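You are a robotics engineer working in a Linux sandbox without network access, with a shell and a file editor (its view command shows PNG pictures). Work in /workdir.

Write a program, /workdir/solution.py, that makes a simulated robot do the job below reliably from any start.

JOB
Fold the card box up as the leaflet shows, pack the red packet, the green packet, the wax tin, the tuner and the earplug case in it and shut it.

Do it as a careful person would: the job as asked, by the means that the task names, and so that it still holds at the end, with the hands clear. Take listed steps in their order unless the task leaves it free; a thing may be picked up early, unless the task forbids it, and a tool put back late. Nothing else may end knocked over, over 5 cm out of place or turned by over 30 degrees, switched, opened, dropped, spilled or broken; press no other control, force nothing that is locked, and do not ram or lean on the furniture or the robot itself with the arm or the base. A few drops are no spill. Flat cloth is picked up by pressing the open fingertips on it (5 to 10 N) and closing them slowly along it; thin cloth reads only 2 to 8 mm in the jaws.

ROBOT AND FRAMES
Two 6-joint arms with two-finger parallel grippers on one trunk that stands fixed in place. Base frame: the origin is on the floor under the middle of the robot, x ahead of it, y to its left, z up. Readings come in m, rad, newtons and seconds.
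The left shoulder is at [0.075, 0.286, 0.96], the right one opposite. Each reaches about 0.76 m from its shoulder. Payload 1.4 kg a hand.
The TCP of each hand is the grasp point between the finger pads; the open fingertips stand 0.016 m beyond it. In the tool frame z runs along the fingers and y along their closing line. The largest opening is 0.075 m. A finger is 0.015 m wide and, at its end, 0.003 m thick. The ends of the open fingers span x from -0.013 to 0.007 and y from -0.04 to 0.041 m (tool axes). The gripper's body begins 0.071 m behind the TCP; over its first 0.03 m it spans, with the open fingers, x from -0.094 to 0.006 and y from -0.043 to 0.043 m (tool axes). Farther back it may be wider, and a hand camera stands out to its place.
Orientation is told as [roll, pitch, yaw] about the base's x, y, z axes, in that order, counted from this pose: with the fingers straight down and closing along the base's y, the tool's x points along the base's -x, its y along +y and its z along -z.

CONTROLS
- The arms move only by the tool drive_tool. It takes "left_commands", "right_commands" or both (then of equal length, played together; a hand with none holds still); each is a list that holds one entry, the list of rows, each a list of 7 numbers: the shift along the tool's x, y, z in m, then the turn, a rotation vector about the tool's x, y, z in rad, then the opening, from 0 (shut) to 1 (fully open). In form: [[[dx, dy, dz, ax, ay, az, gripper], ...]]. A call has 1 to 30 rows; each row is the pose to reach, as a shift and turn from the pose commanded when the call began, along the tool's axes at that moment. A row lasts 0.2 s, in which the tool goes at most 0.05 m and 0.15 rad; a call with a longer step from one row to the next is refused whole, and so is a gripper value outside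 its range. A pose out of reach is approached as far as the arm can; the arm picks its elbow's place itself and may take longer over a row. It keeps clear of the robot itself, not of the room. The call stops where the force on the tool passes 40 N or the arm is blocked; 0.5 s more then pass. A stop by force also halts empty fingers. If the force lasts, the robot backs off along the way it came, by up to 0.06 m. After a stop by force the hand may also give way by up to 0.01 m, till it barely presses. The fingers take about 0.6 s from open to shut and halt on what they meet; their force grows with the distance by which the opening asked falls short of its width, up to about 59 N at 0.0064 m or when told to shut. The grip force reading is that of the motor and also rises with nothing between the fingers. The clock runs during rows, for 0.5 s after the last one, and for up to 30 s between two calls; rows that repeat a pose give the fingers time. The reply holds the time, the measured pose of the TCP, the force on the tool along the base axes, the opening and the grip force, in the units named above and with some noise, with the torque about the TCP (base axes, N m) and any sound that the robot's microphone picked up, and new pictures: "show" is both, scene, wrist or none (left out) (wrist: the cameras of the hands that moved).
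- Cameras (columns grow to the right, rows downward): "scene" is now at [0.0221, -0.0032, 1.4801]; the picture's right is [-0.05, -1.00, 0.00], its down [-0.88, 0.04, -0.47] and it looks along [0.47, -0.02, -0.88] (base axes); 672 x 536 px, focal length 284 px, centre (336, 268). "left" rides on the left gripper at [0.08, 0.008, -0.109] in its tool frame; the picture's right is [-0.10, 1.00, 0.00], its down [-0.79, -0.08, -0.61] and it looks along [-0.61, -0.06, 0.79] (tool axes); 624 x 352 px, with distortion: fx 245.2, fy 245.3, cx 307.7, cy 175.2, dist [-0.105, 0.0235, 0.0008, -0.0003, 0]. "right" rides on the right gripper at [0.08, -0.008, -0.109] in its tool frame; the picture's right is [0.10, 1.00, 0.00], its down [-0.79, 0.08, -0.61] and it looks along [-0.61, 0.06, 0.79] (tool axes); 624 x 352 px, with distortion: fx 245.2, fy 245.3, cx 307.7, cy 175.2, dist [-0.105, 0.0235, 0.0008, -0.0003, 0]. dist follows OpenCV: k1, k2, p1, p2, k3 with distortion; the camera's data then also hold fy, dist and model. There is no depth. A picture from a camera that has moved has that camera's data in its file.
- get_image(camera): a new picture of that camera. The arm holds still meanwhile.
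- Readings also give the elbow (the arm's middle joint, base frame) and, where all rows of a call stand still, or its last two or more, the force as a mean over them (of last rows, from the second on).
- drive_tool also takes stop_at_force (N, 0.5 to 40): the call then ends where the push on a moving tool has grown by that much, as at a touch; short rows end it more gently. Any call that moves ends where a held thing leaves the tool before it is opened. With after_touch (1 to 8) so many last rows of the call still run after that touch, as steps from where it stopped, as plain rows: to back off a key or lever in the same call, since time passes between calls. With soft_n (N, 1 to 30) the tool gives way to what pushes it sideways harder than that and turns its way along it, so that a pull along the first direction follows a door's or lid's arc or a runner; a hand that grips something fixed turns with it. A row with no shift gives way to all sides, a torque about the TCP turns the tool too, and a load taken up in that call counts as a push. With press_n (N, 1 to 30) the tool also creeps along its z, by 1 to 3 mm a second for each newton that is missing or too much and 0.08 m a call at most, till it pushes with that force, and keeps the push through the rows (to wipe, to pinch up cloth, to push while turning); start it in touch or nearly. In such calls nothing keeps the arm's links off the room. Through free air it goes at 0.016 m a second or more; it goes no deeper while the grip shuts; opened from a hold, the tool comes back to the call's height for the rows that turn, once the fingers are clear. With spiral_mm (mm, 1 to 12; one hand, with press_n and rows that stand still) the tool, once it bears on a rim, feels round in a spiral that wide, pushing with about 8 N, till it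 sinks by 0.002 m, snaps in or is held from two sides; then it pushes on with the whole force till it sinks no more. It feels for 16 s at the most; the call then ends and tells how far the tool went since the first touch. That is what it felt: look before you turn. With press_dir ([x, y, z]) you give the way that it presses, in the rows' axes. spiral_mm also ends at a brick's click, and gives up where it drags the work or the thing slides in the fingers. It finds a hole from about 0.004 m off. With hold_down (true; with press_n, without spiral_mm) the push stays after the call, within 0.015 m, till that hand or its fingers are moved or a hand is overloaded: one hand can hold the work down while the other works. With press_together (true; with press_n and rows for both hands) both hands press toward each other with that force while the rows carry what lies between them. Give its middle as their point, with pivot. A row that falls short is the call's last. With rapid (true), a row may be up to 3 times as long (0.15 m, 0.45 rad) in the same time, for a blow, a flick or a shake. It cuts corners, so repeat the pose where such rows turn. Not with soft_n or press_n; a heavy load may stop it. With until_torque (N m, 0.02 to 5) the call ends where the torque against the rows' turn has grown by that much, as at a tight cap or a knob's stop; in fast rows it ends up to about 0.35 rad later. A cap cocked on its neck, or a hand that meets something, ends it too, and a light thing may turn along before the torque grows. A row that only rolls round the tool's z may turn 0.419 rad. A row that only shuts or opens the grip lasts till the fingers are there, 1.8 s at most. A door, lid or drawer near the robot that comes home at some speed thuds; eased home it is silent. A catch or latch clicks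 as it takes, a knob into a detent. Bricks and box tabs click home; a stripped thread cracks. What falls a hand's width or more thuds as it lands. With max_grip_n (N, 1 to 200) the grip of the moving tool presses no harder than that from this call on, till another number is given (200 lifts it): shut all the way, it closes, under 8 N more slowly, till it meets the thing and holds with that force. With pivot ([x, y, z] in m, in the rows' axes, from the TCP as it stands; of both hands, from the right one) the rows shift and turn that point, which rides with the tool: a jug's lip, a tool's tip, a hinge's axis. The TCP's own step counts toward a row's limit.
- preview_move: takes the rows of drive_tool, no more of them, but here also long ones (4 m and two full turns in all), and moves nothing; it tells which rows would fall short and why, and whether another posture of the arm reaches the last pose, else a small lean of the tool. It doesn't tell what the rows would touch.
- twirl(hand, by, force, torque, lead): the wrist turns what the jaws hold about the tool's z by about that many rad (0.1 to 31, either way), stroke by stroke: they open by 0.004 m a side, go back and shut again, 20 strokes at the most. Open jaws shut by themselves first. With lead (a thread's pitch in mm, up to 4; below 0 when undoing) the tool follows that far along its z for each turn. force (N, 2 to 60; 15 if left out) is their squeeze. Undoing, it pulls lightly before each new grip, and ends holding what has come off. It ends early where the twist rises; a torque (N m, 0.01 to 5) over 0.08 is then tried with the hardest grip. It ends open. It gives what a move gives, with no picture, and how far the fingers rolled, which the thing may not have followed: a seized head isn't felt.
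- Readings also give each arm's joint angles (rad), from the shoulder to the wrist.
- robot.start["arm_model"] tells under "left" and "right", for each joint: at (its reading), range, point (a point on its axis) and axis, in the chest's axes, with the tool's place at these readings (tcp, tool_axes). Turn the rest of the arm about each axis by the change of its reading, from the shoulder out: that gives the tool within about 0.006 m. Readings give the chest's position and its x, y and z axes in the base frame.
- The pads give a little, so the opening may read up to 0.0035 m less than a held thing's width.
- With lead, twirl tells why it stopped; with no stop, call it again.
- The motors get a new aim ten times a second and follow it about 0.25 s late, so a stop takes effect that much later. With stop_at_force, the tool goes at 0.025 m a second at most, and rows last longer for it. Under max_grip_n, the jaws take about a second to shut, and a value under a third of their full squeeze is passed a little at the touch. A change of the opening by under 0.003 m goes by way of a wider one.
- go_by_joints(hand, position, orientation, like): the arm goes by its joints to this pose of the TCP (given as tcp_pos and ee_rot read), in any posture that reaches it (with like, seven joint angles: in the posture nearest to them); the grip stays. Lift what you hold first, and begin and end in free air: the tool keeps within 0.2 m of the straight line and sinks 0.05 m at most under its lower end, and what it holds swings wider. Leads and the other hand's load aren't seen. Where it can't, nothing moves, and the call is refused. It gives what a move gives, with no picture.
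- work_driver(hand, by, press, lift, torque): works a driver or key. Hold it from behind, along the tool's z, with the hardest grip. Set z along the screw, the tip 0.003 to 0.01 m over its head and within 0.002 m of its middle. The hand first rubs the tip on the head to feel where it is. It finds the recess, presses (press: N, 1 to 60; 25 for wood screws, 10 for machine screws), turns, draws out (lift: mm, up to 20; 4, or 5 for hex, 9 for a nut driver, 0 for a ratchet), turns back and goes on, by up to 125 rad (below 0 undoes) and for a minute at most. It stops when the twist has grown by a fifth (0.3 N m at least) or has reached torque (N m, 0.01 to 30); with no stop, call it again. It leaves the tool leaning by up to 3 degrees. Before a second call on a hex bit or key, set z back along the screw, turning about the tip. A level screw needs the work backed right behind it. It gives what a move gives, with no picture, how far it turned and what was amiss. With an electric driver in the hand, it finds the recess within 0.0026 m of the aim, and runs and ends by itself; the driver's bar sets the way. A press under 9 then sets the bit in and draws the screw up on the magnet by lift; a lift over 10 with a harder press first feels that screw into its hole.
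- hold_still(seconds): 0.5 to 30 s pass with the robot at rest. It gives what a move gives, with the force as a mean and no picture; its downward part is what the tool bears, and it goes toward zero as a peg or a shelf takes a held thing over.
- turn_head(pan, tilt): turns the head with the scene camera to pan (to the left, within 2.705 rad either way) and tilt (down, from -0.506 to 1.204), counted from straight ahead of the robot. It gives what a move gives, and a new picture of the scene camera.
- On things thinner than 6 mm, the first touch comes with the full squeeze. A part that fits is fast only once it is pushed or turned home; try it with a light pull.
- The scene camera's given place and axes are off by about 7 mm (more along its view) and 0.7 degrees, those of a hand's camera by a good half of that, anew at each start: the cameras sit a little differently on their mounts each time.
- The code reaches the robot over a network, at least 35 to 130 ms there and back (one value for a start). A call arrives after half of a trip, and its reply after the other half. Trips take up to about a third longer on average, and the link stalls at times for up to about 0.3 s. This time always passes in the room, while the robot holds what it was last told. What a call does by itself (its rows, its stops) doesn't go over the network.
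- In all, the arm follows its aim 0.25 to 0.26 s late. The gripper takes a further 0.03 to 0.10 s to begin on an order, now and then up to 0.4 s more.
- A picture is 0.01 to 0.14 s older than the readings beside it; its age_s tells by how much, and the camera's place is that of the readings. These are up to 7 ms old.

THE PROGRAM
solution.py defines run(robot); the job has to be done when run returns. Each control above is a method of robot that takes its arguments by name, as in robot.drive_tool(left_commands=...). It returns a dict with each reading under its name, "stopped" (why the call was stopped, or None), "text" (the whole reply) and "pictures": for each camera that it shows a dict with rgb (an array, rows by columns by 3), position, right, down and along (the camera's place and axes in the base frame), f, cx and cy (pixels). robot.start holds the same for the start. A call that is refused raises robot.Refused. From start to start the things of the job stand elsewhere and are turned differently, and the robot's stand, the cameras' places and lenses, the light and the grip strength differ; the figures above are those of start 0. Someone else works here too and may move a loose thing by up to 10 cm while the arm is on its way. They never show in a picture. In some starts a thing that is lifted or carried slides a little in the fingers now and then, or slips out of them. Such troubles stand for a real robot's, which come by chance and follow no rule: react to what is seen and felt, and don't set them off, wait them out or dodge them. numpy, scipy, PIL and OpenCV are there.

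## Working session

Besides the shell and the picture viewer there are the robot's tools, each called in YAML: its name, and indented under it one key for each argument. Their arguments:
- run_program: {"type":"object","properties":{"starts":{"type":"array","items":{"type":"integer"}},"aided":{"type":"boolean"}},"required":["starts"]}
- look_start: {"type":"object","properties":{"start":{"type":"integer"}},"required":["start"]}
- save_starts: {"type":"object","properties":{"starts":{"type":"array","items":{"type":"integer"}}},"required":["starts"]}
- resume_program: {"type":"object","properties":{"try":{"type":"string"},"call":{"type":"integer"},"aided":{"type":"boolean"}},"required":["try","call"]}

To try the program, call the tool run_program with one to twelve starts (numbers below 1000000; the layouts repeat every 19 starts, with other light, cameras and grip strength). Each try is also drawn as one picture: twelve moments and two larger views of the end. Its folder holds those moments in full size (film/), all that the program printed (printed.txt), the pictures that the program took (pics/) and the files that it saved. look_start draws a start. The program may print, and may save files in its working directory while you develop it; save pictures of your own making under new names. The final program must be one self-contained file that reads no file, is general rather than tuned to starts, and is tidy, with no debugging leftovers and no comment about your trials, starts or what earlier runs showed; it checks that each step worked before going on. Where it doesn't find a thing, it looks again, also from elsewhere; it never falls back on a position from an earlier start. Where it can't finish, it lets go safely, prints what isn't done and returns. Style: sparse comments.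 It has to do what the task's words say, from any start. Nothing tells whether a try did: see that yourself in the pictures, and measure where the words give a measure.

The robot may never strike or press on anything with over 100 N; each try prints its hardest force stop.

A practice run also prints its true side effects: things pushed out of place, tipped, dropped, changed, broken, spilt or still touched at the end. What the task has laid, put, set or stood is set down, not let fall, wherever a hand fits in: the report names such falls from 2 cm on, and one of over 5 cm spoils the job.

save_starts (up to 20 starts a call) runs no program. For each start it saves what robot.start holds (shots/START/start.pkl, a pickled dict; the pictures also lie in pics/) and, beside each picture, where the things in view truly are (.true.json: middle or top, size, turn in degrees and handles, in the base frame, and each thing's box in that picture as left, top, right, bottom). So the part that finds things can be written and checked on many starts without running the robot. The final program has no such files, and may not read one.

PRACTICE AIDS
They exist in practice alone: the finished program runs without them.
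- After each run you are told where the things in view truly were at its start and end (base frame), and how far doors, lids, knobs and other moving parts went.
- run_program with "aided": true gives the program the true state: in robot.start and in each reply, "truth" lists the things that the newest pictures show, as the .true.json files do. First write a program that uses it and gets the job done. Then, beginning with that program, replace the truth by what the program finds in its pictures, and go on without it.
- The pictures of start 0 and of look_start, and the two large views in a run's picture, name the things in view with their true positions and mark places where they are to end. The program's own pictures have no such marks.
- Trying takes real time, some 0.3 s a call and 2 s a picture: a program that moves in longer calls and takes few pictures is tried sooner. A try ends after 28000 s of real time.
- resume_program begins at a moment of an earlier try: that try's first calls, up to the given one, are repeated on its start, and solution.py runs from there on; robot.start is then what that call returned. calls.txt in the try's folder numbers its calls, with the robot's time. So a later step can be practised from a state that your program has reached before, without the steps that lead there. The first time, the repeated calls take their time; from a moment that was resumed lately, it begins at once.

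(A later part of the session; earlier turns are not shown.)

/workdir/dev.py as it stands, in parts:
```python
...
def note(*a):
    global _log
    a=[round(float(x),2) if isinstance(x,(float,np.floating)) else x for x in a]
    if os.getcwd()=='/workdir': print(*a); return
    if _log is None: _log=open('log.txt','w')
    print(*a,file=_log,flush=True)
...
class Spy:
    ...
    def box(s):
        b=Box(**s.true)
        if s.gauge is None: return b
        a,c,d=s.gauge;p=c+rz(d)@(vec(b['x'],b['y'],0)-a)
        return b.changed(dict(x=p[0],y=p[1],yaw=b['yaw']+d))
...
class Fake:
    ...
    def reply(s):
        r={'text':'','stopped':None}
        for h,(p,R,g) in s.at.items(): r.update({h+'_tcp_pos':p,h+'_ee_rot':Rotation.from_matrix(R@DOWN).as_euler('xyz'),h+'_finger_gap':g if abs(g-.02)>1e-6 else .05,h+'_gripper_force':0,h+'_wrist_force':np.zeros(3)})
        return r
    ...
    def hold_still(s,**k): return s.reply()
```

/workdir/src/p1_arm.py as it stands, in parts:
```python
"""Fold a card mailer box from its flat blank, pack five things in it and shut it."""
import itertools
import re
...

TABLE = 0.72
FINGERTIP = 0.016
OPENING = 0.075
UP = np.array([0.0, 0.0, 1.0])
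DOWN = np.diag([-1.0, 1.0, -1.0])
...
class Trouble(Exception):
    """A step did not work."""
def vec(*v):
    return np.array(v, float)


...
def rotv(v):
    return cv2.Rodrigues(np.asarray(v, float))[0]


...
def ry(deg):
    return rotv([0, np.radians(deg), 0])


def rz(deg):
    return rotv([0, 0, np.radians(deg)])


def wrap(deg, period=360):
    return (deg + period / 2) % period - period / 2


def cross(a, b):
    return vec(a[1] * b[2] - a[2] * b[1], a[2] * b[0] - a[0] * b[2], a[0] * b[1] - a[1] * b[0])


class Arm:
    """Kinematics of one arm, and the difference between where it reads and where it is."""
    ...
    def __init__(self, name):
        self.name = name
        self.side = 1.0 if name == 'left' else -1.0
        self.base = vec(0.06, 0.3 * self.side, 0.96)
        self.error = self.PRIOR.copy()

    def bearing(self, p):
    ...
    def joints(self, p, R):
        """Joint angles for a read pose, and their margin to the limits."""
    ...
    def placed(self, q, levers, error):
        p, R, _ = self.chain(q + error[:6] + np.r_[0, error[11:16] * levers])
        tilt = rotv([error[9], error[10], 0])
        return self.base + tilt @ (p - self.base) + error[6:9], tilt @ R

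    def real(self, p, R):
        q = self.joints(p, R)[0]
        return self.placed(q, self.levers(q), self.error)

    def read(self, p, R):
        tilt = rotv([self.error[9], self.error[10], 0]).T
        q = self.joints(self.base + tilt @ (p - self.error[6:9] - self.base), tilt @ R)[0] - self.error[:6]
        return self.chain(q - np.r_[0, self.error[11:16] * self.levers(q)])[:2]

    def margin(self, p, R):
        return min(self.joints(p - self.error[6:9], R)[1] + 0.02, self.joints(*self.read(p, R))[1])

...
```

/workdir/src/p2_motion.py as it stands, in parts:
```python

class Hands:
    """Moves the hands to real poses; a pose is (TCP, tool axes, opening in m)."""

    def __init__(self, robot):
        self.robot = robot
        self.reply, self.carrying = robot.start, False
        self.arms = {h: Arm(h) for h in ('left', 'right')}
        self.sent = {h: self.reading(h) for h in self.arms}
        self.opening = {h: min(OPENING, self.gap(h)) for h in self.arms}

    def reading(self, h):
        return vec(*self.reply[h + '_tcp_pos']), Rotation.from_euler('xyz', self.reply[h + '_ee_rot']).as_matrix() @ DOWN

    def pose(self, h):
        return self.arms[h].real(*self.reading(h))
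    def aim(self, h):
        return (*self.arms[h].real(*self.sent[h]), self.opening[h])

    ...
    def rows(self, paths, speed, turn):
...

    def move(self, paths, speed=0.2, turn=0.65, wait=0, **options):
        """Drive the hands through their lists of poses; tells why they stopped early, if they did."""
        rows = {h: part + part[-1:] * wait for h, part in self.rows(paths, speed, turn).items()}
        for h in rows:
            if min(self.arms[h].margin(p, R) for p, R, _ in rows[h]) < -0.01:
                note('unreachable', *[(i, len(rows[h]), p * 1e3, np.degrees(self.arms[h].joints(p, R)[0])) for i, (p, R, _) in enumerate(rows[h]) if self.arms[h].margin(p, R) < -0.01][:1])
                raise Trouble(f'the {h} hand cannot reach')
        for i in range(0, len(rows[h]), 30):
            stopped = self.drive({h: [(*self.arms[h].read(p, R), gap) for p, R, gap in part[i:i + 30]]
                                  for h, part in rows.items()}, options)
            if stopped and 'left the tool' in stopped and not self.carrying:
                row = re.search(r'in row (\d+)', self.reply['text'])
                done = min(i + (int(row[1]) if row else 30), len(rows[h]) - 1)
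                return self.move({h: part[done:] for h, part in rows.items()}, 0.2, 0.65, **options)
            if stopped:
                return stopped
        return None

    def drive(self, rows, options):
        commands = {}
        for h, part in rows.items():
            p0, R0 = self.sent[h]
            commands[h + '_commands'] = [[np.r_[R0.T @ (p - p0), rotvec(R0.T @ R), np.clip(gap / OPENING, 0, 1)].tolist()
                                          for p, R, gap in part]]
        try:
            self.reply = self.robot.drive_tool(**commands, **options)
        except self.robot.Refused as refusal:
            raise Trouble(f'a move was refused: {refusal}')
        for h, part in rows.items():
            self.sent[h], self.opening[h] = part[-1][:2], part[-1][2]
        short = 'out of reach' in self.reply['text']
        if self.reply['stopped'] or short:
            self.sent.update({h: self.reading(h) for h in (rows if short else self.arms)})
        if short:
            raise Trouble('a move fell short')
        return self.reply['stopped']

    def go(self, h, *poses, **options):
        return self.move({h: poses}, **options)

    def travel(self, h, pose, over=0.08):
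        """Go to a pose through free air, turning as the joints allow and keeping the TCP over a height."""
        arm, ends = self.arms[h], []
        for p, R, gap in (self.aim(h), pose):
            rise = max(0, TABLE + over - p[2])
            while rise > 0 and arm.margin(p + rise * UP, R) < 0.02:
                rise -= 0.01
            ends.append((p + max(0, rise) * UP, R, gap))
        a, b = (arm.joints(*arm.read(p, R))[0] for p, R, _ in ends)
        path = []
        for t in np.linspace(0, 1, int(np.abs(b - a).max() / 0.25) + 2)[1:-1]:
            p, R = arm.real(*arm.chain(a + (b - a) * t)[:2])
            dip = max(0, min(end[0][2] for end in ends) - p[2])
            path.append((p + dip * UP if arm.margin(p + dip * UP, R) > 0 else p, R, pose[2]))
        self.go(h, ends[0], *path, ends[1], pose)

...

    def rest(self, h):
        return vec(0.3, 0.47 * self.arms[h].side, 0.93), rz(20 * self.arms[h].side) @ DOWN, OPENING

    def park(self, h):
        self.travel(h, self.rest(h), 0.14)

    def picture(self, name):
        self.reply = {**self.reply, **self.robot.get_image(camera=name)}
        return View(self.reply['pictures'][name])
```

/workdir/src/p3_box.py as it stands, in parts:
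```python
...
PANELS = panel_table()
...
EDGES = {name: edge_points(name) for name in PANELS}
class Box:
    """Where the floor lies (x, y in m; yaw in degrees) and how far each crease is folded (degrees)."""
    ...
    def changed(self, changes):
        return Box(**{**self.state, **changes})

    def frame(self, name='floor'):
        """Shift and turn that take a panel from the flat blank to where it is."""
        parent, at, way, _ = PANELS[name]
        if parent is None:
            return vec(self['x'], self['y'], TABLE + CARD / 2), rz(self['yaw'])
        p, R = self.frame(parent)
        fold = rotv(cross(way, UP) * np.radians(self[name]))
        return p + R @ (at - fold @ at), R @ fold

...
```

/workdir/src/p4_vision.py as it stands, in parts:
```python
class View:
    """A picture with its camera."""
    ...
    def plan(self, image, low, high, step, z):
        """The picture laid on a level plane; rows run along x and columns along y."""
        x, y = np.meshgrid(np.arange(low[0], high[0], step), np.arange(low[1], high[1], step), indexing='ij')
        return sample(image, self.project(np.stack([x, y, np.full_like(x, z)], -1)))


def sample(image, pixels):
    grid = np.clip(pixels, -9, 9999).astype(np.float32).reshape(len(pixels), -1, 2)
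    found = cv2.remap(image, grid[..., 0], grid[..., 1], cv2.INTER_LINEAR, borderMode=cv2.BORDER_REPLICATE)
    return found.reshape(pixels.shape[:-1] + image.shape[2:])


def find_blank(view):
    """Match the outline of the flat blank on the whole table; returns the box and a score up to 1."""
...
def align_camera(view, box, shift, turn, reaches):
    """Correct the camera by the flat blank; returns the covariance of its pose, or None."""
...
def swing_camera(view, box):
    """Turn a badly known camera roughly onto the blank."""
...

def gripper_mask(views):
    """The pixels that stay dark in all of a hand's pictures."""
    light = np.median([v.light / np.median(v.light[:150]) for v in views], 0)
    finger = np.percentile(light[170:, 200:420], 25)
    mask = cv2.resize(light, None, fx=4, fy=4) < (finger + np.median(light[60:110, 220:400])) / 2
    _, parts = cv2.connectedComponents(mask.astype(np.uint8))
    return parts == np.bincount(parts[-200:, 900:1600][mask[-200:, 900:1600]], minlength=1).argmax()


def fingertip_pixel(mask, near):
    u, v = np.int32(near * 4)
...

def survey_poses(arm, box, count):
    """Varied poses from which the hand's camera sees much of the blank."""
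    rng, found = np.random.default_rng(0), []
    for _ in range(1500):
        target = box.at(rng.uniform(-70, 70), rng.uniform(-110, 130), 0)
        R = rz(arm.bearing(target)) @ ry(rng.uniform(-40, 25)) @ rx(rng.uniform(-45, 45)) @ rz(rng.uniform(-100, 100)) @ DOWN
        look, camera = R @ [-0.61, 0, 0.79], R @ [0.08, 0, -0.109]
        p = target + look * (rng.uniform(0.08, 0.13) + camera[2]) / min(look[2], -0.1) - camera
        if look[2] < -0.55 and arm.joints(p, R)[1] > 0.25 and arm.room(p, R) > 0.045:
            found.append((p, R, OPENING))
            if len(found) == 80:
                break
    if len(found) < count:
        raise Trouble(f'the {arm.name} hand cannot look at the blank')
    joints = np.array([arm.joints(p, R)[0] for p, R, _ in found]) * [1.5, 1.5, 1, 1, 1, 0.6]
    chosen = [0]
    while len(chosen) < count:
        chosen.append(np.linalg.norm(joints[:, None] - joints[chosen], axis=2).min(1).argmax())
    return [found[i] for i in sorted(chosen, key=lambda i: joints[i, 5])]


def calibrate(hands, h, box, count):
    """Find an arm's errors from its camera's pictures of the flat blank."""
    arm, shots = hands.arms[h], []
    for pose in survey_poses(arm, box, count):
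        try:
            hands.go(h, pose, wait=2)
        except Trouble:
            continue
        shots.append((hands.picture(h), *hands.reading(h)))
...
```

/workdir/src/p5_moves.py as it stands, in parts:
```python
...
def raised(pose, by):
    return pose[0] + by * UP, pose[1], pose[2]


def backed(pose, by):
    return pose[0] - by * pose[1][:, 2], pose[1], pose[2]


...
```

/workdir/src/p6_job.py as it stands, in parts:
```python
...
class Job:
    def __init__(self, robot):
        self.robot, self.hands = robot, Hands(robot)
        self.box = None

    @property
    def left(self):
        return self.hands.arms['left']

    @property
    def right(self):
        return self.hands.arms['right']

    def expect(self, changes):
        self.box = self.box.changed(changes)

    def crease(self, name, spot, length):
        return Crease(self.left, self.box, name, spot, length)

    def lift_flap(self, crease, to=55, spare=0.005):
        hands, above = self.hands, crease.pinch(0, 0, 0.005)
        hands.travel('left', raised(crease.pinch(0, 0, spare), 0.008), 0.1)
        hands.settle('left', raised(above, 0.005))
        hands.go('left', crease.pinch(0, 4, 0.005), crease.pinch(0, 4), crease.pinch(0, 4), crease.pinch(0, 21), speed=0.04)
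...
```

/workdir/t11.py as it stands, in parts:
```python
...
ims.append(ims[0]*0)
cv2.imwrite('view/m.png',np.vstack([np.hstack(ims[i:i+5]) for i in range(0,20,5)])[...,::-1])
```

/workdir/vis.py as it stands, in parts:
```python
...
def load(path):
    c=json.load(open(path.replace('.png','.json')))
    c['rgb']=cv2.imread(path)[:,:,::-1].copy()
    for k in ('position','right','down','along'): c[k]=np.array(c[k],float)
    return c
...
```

```bash
cd /workdir && ls runs/021* && python3 - <<'E'
s=open('src/p2_motion.py').read()
s=s.replace('''        self.opening = {h: min(OPENING, self.gap(h)) for h in self.arms}
''','''        self.opening = {h: min(OPENING, self.gap(h)) for h in self.arms}
        self.lost, self.clicks, self.head = set(), 0, None
        for h, arm in self.arms.items():
            view, (p, R) = View(robot.start['pictures'][h]), self.reading(h)
            arm.mount = R.T @ (view.eye - p), R.T @ view.axes
''')
s=s.replace('''"""Drive the hands through their lists of poses; tells why they stopped early, if they did."""''','''"""Drive the hands through their lists of poses."""''')
s=s.replace('''            if stopped:
                return stopped
        return None
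''','''            if stopped:
                raise Trouble(stopped)
''')
i=s.index("        short = 'out of reach'"); j=s.index("    def go(")
s=s[:i]+'''        self.listen()
        stopped = 'a move fell short' if 'out of reach' in self.reply['text'] else self.reply['stopped']
        if stopped:
            self.sent = {h: self.reading(h) for h in self.arms}
            self.lost = set(self.arms)
        return stopped

    def listen(self):
        self.clicks += ''.join(re.findall(r'heard.*', self.reply['text'])).count('click')

    def hold(self, seconds):
        self.reply = {**self.reply, **self.robot.hold_still(seconds=seconds)}
        self.listen()

'''+s[j:]
i=s.index("    def rest(self, h):")
s=s[:i]+'''    def park(self, h, aside=False):
        """Put a hand where its camera watches the work, or right out of the way."""
        p, heading, lean = (ASIDE if aside else WATCH)[h]
        pose = vec(*p), rz(heading) @ ry(-lean) @ DOWN, OPENING
        if np.linalg.norm(self.aim(h)[0] - p) > 0.0005:
            self.travel(h, pose, 0.14)
        if h in self.lost:
            # After a stop only a move by joints makes the commanded pose known again.
            p, R = self.sent[h] = self.arms[h].read(*pose[:2])
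            try:
                self.reply = {**self.reply, **self.robot.go_by_joints(
                    hand=h, position=p.tolist(), orientation=Rotation.from_matrix(R @ DOWN).as_euler('xyz').tolist())}
                self.lost.discard(h)
            except self.robot.Refused:
                self.sent[h] = self.reading(h)

    def withdraw(self):
        """Let go and get both hands clear, from wherever they are."""
        low = sorted((h for h in self.arms if np.linalg.norm(self.pose(h)[0] - WATCH[h][0]) > 0.03), reverse=True)
        for h in low:
            pose = *self.pose(h), min(OPENING, self.gap(h) + 0.02)
            for path in ([pose] * 4, [backed(pose, 0.04)], [raised(backed(pose, 0.04), 0.05)]):
                with contextlib.suppress(Trouble):
                    self.go(h, *path, speed=0.08, anyhow=True)
        for h in ('right', 'left') * 2:
            with contextlib.suppress(Trouble):
                self.park(h)

    def camera(self, h, p, R):
        """Where a hand's camera really is at a read pose."""
        arm = self.arms[h]
        return arm.camera(*arm.real(p, R), arm.error)

    def picture(self, name):
        self.reply = {**self.reply, **self.robot.get_image(camera=name)}
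        view = View(self.reply['pictures'][name])
        if name in self.arms:
            view.eye, view.axes = self.camera(name, *self.reading(name))
            view.hidden = view.hidden + self.arms[name].hidden
        elif self.head:
            view.eye, view.axes = self.head
        return view
'''
s=s.replace("wait=0, **options):","wait=0, anyhow=False, **options):").replace("if min(self.arms[h].margin(p, R) for p, R, _ in rows[h]) < -0.01:","if not anyhow and min(self.arms[h].margin(p, R) for p, R, _ in rows[h]) < -0.01:")
s=s.replace('''

class Hands:''','''

# place, heading and lean of a parked hand
WATCH = {'left': ((0.29, 0.43, 0.9), -58, 22), 'right': ((0.27, -0.16, 0.92), 70, 29)}
ASIDE = {'left': ((0.3, 0.47, 0.93), 20, 0), 'right': ((0.3, -0.47, 0.93), -20, 0)}


class Hands:''')
open('src/p2_motion.py','w').write(s)

s=open('src/p1_arm.py').read()
s=s.replace("import itertools","import contextlib\nimport itertools")
s=s.replace("        self.error = self.PRIOR.copy()\n","        self.error, self.mount, self.hidden = self.PRIOR.copy(), None, 0\n")
s=s.replace('''    def real(self, p, R):''','''    def camera(self, p, R, error):
        return p + R @ (self.mount[0] + error[16:19]), R @ rotv(error[19:]) @ self.mount[1]

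    def real(self, p, R):''')
open('src/p1_arm.py','w').write(s)

s=open('src/p4_vision.py').read()
i=s.index("def gripper_mask("); j=s.index("def survey_poses(")
s=s[:i]+'''def gripper_mask(views):
    """The pixels that stay dark in all of a hand's pictures."""
    light = np.median([v.light / np.median(v.light[:150]) for v in views], 0)
    dark = light < (np.percentile(light[170:, 200:420], 25) + np.median(light[60:110, 220:400])) / 2
    _, parts = cv2.connectedComponents(dark.astype(np.uint8))
    gripper = parts == np.bincount(parts[-50:, 225:400][dark[-50:, 225:400]], minlength=1).argmax()
    return cv2.dilate(cv2.morphologyEx(gripper.astype(np.float32), cv2.MORPH_CLOSE, np.ones((25, 25))), np.ones((9, 9)))


'''+s[j:]
i=s.index("def calibrate(")
s=s[:i]+'''def fit_arm(arm, sightings):
    """The errors of an arm that explain where its camera was seen to be; strays are left out."""
    def misfit(error):
        parts = [(error - arm.PRIOR) / arm.SPREAD]
        for q, levers, eye, axes, weight in sightings:
            p, R = arm.camera(*arm.placed(q, levers, error), error)
            parts.append(weight @ np.r_[p - eye, cv2.Rodrigues(R @ axes.T)[0][:, 0]])
        return np.concatenate(parts)
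    error = arm.error
    while len(sightings) >= 4:
        fit = least_squares(misfit, error, x_scale=0.01, ftol=1e-3)
        error, off = fit.x, np.sqrt((fit.fun[len(error):].reshape(-1, 6) ** 2).mean(1))
        if off.max() < 2.5:
            note('cal', arm.name, len(off), off.mean(), 'off', np.degrees(fit.x[:6]), 'base', fit.x[6:9] * 1e3, 'sag', fit.x[11:16] * 100, 'cam', fit.x[16:19] * 1e3)
            return error, len(sightings)
        del sightings[off.argmax()]
    raise Trouble(f'the {arm.name} camera does not make out the blank')


def calibrate(hands, h, box):
    """Find an arm's errors from its camera's pictures of the flat blank."""
    arm, shots = hands.arms[h], []
    for pose in survey_poses(arm, box, 11):
        with contextlib.suppress(Trouble):
            hands.travel(h, pose, wait=2)
            shots.append((hands.picture(h), *hands.reading(h)))
    if len(shots) < 6:
        raise Trouble(f'the {h} hand cannot look at the blank')
    arm.hidden = gripper_mask([view for view, _, _ in shots])
    for rough in (True, False):
        sightings = []
        for view, p, R in shots:
            view.hidden, (view.eye, view.axes) = arm.hidden, hands.camera(h, p, R)
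            if rough:
                swing_camera(view, box)
            spread = align_camera(view, box, 0.02, 0.1, (24, 16, 10, 6, 4) if rough else (10, 6, 4, 3))
            if spread is not None:
                q = arm.joints(p, R)[0]
                weight = np.linalg.inv(np.linalg.cholesky(spread + np.diag([0.0005] * 3 + [0.0015] * 3) ** 2))
                sightings.append((q, arm.levers(q), view.eye, view.axes, weight))
        arm.error, count = fit_arm(arm, sightings)
    if count < 7:
        raise Trouble(f'the pictures of the {h} camera disagree')
'''
open('src/p4_vision.py','w').write(s)
s=open('src/p2_motion.py').read()
s=s.replace("def travel(self, h, pose, over=0.08):","def travel(self, h, pose, over=0.08, **options):").replace("self.go(h, ends[0], *path, ends[1], pose)","self.go(h, ends[0], *path, ends[1], pose, **options)")
open('src/p2_motion.py','w').write(s)
E
cat > src/p5b_push.py <<'E'


class Clutter:
    """How far each place of the table is from the other things on it."""

    LOW, HIGH, STEP = vec(0.0, -0.5), vec(1.0, 0.8), 0.005

    def __init__(self, view, box):
        shade = np.log(view.rgb + 25)
        busy = cv2.morphologyEx(shade, cv2.MORPH_GRADIENT, np.ones((3, 3))).max(2)
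        taken = np.uint8(view.plan(busy, self.LOW, self.HIGH, self.STEP, TABLE) > 0.25)
        card = np.zeros_like(taken)
        for _, _, _, outline in PANELS.values():
            cv2.fillPoly(card, [np.int32(self.cells(np.array([box.at(x, y, 0) for x, y in outline * 1000])))], 1)
        taken[cv2.dilate(card, np.ones((7, 7))) > 0] = 0
        taken[:int(TABLE_FROM / self.STEP)] = 0
        self.distance = cv2.distanceTransform(1 - taken, cv2.DIST_L2, 5) * self.STEP

    def cells(self, points):
        return ((points[..., :2] - self.LOW) / self.STEP)[..., ::-1]

    def gap(self, points):
        return sample(self.distance, self.cells(points))

    def crowding(self, places, rim):
        """How much of an outline lies on or near other things when the box is at these places."""
        return np.maximum(0, 1 - self.gap(spread_out(places, rim)) / 0.02).mean(-1)


def spread_out(places, points):
    """Points of the box's frame on the table, for each row of x, y and yaw."""
    flat = (points[..., 0] + 1j * points[..., 1]) * np.exp(1j * np.radians(places[..., 2:]))
    return places[..., None, :2] + np.stack([flat.real, flat.imag], -1)


def pushes():
    """Ways to push the flat blank by an edge: the spot, the way inward, and the places it then goes through."""
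    balance, gyration, found = vec(0, 0.054, 0), 0.132, []
    spots = [((136.5, y), (-1, 0)) for y in (-88, -45, 0, 45, 85)] + [((124.5, 200), (-1, 0)), ((87.5, -148), (-1, 0))]
    spots += [((x, 287), (0, -1)) for x in (12, 50)] + [((x, -167), (0, 1)) for x in (12, 50)]
    for (at, way), s, skew, length in itertools.product(spots, (1, -1), (-0.18, 0.18), (0.025, 0.05, 0.08, 0.12, 0.17, 0.22)):
        spot, inward = vec(s * at[0], at[1], 0) / 1000, vec(s * way[0], way[1], 0)
        force = inward + skew * cross(UP, inward)
        spin = cross(spot - balance, force)[2] / gyration ** 2
        pole = balance + cross(UP, force) / spin
        turns = np.linspace(0, np.degrees(length / np.linalg.norm(spot - pole)) * np.sign(spin), 5)
        found.append((spot, inward, [[*(pole - rz(a) @ pole)[:2], a] for a in turns]))
    return [np.array(part) for part in zip(*found)]


def plan_push(arm, box, clutter, miss):
    """The first of up to three pushes that bring miss(place) to nought, as the fingertip's path."""
    spots, inward, steps = pushes()
    places, costs, firsts, best = box.place[None], np.zeros(1), None, (np.inf, 0)
    for _ in range(3):
        ways = np.concatenate([spread_out(places[:, None], steps), places[:, None, None, 2:] + steps[..., 2:]], -1)
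        tips = spread_out(ways[:, :, [0, 0, 1, 2, 3, 4]], (spots[:, None] - inward[:, None] * np.c_[[0.022] + [0.004] * 5])[:, :, None])[..., 0, :]
        reach = np.linalg.norm(tips - arm.base[:2], axis=-1)
        barred = (reach < 0.21) | (reach > 0.58) | (tips[..., 0] < TABLE_FROM) | (clutter.gap(tips) < 0.025)
        barred = barred.any(-1) | ((reach[..., 1:] > 0.47) & (np.diff(reach) > 0.4 * np.linalg.norm(np.diff(tips, axis=2), axis=-1))).any(-1)
        cost = costs[:, None] + 1 + 100 * barred + 25 * clutter.crowding(ways[:, :, 1:], box.rim()).sum(-1)
        cost = (cost + 200 * np.maximum(0, TABLE_FROM + 0.03 - ways[..., 0]).max(-1)).ravel()
        if firsts is None:
            paths, firsts = tips[0], np.arange(len(spots))
        else:
            firsts = np.repeat(firsts, len(spots))
        places = ways[:, :, -1].reshape(-1, 3)
        total = cost + miss(places)
        order = np.argsort(total)
        best = min(best, (total[order[0]], firsts[order[0]]))
        keep = order[np.sort(np.unique(np.round(places[order] / [0.04, 0.04, 15]), axis=0, return_index=True)[1])[:30]]
        places, costs, firsts = places[keep], cost[keep], firsts[keep]
    note('plan', best[0]); PLAN[:] = [steps[best[1]]]
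    if best[0] > 100:
        raise Trouble('the blank cannot be pushed into place')
    return np.c_[paths[best[1]], np.full(6, TABLE)]


def off_first_station(arm, places):
    """How far the left side's crease is from lying along a ray from the arm, in easy reach; up to 1 will do."""
    spot = spread_out(places, vec(-0.0915, 0.02)[None])[..., 0, :] - arm.base[:2]
    bearing = np.degrees(np.arctan2(spot[..., 1], spot[..., 0]))
    return np.linalg.norm([(np.linalg.norm(spot, axis=-1) - 0.335) / 0.048, (bearing + 13) / 19,
                           wrap(places[..., 2] + 92 - bearing) / 17], 4, axis=0)
PLAN = []
E
python3 - <<'E'
s=open('/workdir/src/p1_arm.py').read()
s=s.replace("TABLE = 0.72\n","TABLE = 0.72\nTABLE_FROM = 0.275\n")
open('/workdir/src/p1_arm.py','w').write(s)
s=open('/workdir/src/p3_box.py').read()
s=s.replace('''    def frame(self, name='floor'):''','''    @property
    def place(self):
        return vec(self['x'], self['y'], self['yaw'])

    def rim(self):
        """Points along the free edges, in the floor's frame."""
        home = self.changed({'x': 0, 'y': 0, 'yaw': 0})
        frames = ((home.frame(name), e[e[:, 6] == 0, :3]) for name, e in EDGES.items())
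        return np.vstack([points @ R.T + p for (p, R), points in frames])[::7]

    def frame(self, name='floor'):''')
open('/workdir/src/p3_box.py','w').write(s)
E
cat > t13.py <<'E'
from dev import *
import dev; dev.note=lambda *a:None
A=Arm('left'); ims=[]
for k in range(19):
    S=pickle.load(open(f'shots/{k}/start.pkl','rb')); v=View(S['pictures']['scene']); b,sc=find_blank(v); align_camera(v,b,.007,.012,(6,4,3,2))
    C=Clutter(v,b); im=np.ascontiguousarray(v.plan(v.rgb,C.LOW,C.HIGH,C.STEP,TABLE)).clip(0,255).astype(np.uint8); im[C.distance==0]=(255,0,255)
    o=[];t=time.time()
    for i in range(7):
        m=off_first_station(A,b.place); o.append(round(float(m),1))
        if m<1: break
        try: p=plan_push(A,b,C,lambda P:3*np.maximum(0,off_first_station(A,P)-.6))
        except Trouble: o.append('X'); break
        st=PLAN[0][-1]; q=spread_out(b.place,st[None])[0]; b=Box(*q,b['yaw']+st[2])
        cv2.polylines(im,[np.int32(C.cells(p))],False,(0,255,0)); cv2.circle(im,tuple(np.int32(C.cells(p[0]))),2,(0,255,0))
        for c in np.int32(C.cells(spread_out(b.place,b.rim()))): cv2.circle(im,tuple(c),0,[(255,255,0),(0,255,255),(255,255,255),(255,0,0)][i%4])
    print(k,o,(b.place*[1e3,1e3,1]).round(),round(time.time()-t,1)); im=cv2.resize(im[20:180,50:240][::-1,::-1],None,fx=1.5,fy=1.5); cv2.putText(im,str(k),(3,15),0,.5,(255,255,0)); ims.append(im)
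ims.append(ims[0]*0); cv2.imwrite('view/m.png',np.vstack([np.hstack(ims[i:i+5]) for i in range(0,20,5)])[...,::-1])
E
python3 t13.py
```

```text
runs/021_start16:
cal.pkl
calls.txt
film
film.png
hist.pkl
log.txt
pics
printed.txt
solution.py

runs/021_start2:
calls.txt
film
film.png
hist.pkl
log.txt
pics
printed.txt
solution.py

runs/021_start6:
cal.pkl
calls.txt
film
film.png
hist.pkl
log.txt
pics
printed.txt
solution.pyTraceback (most recent call last):
  File "/workdir/t13.py", line 11, in <module>
    try: p=plan_push(A,b,C,lambda P:3*np.maximum(0,off_first_station(A,P)-.6))
           ~~~~~~~~~^^^^^^^^^^^^^^^^^^^^^^^^^^^^^^^^^^^^^^^^^^^^^^^^^^^^^^^^^^
  File "/workdir/src/p5b_push.py", line 61, in plan_push
    cost = costs[:, None] + 1 + 100 * barred + 25 * clutter.crowding(ways[:, :, 1:], box.rim()).sum(-1)
                                                    ~~~~~~~~~~~~~~~~^^^^^^^^^^^^^^^^^^^^^^^^^^^
  File "/workdir/src/p5b_push.py", line 27, in crowding
    return np.maximum(0, 1 - self.gap(spread_out(places, rim)) / 0.02).mean(-1)
                             ~~~~~~~~^^^^^^^^^^^^^^^^^^^^^^^^^
  File "/workdir/src/p5b_push.py", line 23, in gap
    return sample(self.distance, self.cells(points))
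  File "/workdir/src/p4_vision.py", line 42, in sample
    found = cv2.remap(image, grid[..., 0], grid[..., 1], cv2.INTER_LINEAR, borderMode=cv2.BORDER_REPLICATE)
cv2.error: OpenCV(4.12.0) /io/opencv/modules/imgproc/src/imgwarp.cpp:1713: error: (-215:Assertion failed) dst.cols < SHRT_MAX && dst.rows < SHRT_MAX && src.cols < SHRT_MAX && src.rows < SHRT_MAX in function 'remap'
```

View /workdir/view/m.png

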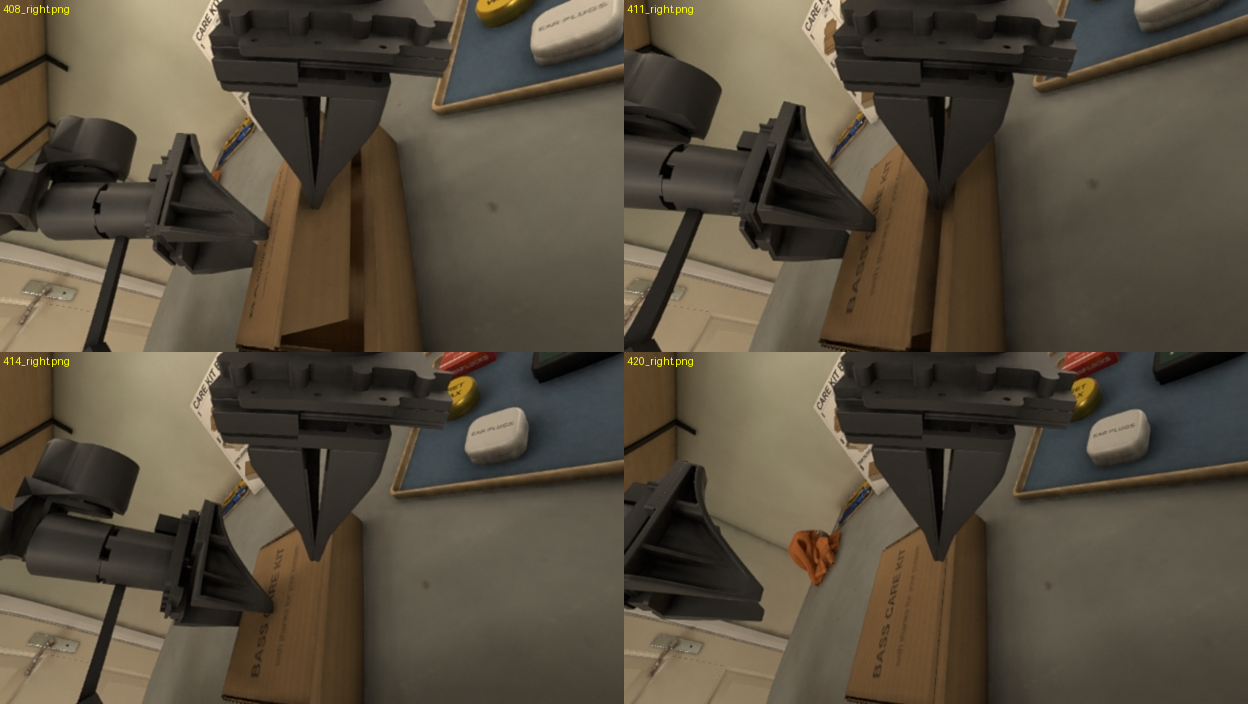

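```bash
cd /workdir && python3 - <<'E'
s=open('src/p5b_push.py').read()
s=s.replace("        return sample(self.distance, self.cells(points))\n","        i, j = (np.clip(np.int32((points[..., k] - self.LOW[k]) / self.STEP), 0, n - 1) for k, n in enumerate(self.distance.shape))\n        return self.distance[i, j]\n")
open('src/p5b_push.py','w').write(s)
E
python3 t13.py
```

```text
0 [8.9, 9.5, 7.2, 6.7, 5.0, 3.5, 3.4] [306. 118. 174.] 1.0
1 [3.1, 0.5] [353. 196. -97.] 0.1
2 [2.3, 1.7, 1.7, 1.6, 1.6, 1.5, 1.3] [409. 124. -97.] 1.1
3 [0.9] [405. 145. -90.] 0.0
4 [7.5, 6.1, 5.2, 5.1, 5.2, 5.4, 5.2] [315. 178. 145.] 1.0
5 [8.3, 7.9, 7.5, 6.1, 6.1, 6.3, 6.1] [312. 236. 137.] 1.1
6 [1.4, 1.1, 1.1, 1.2, 1.1, 1.1, 1.2] [345. 206. -81.] 1.0
7 [1.7, 1.5, 1.3, 1.2, 1.4, 1.3, 1.2] [ 309.  211. -101.] 0.9
8 [6.8, 4.5, 2.1, 0.7] [342. 160. -92.] 0.4
9 [4.1, 1.5, 1.5, 1.5, 1.4, 2.3, 0.7] [337. 201. -98.] 0.8
10 [7.0, 3.4, 1.5, 1.7, 1.8, 1.7, 1.8] [469. 299. -57.] 0.8
11 [4.1, 3.9, 1.9, 1.3, 1.1, 1.1, 0.8] [ 323.  200. -102.] 0.7
12 [1.0] [410. 240. -78.] 0.0
13 [2.3, 1.0] [323. 152. -91.] 0.1
14 [2.1, 1.7, 1.5, 0.5] [ 332.  165. -101.] 0.4
15 [5.1, 1.7, 1.3, 1.2, 1.1, 1.1, 1.2] [385. 249. -75.] 0.9
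16 [6.1, 3.1, 1.2, 1.2, 1.2, 1.2, 1.2] [344. 248. -80.] 0.9
17 [7.1, 4.0, 3.8, 2.2, 2.1, 2.0, 1.2] [328. 235. -88.] 0.8
18 [1.3, 1.1, 1.0] [ 384.   99. -102.] 0.2
```

View /workdir/view/m.png

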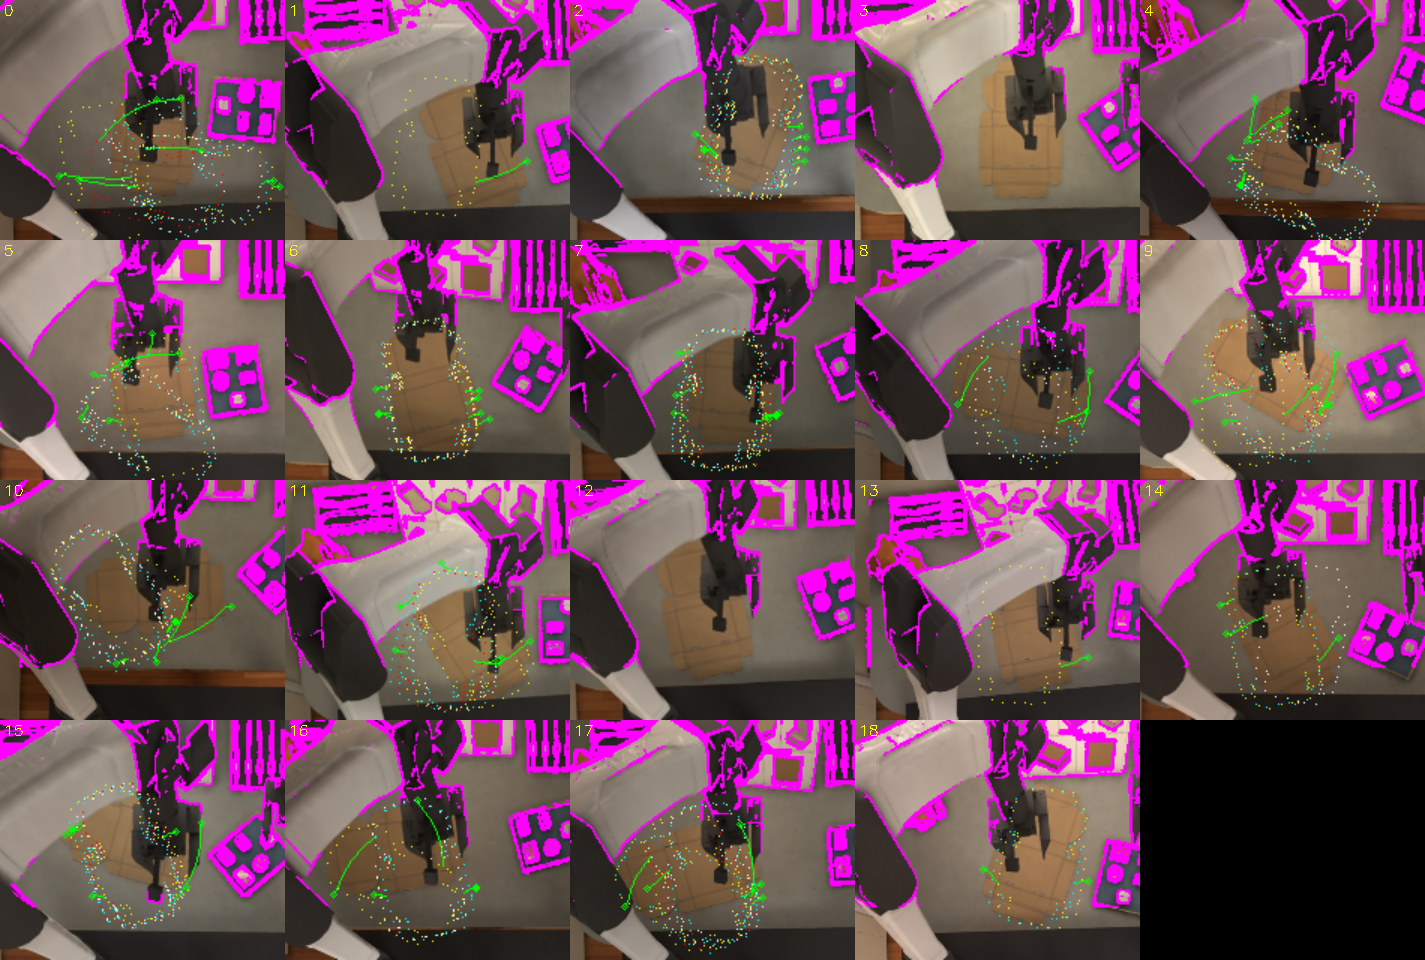

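```bash
cd /workdir && python3 - <<'E'
s=open('src/p5b_push.py').read()
s=s.replace("def plan_push(arm, box, clutter, miss):","def plan_push(arm, box, clutter):").replace("that bring miss(place) to nought,","that bring the blank to its first station,")
s=s.replace("total = cost + miss(places)","total = cost + np.interp(off_first_station(arm, places), (0, 0.65, 1.2, 12), (0, 0.5, 10, 55))")
open('src/p5b_push.py','w').write(s)
s=open('t13.py').read()
s=s.replace("b,sc=find_blank(v); align_camera(v,b,.007,.012,(6,4,3,2))","b=Box(*L[k])").replace(",lambda P:3*np.maximum(0,off_first_station(A,P)-.6))",")")
s=s.replace("C=Clutter(v,b);","C=Clutter(v,b); T=np.uint8(C.distance==0); T[:138,100:]=0; T[104:,180:]=k in(14,18); T[120:,196:]=1; C.distance=cv2.distanceTransform(1-T,cv2.DIST_L2,5)*C.STEP;")
s=s.replace("A=Arm","L=[(.404,.181,-97),(.341,.06,-71),(.442,.12,-112),(.402,.137,-92),(.444,.169,-102),(.406,.172,-83),(.347,.179,-74),(.386,.158,-97),(.394,.086,-12),(.437,.201,-30),(.501,.121,4),(.365,.049,-61),(.393,.236,-80),(.37,.085,-83),(.35,.199,-63),(.49,.204,-14),(.463,.27,9),(.404,.243,14),(.393,.095,-110)]\nA=Arm")
open('t13.py','w').write(s)
E
python3 t13.py
```

```text
0 [0.9] [404. 181. -97.] 0.0
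1 [2.9, 0.6] [349. 201. -99.] 0.2
2 [2.3, 1.9, 2.9, 1.0, 0.5] [384. 167. -96.] 0.5
3 [0.9] [402. 137. -92.] 0.0
4 [1.9, 3.8, 0.3] [ 333.  116. -114.] 0.3
5 [0.9] [406. 172. -83.] 0.0
6 [1.5, 1.4, 0.3] [ 359.  168. -100.] 0.3
7 [0.5] [386. 158. -97.] 0.0
8 [6.8, 4.1, 0.5] [367. 184. -89.] 0.3
9 [4.0, 1.8, 0.5] [365. 194. -98.] 0.2
10 [7.1, 4.3, 2.2, 0.5] [384. 190. -94.] 0.4
11 [3.6, 0.7] [349. 190. -89.] 0.1
12 [1.0] [393. 236. -80.] 0.0
13 [1.8, 0.9] [373. 118. -92.] 0.1
14 [2.0, 2.0, 0.6] [326. 141. -98.] 0.2
15 [5.1, 3.9, 2.2, 0.5] [ 362.  194. -100.] 0.4
16 [6.2, 4.8, 2.1, 0.4] [383. 170. -94.] 0.4
17 [7.0, 5.7, 3.6, 0.6] [362. 190. -87.] 0.4
18 [1.4, 3.3, 0.6] [ 344.   97. -114.] 0.3
```

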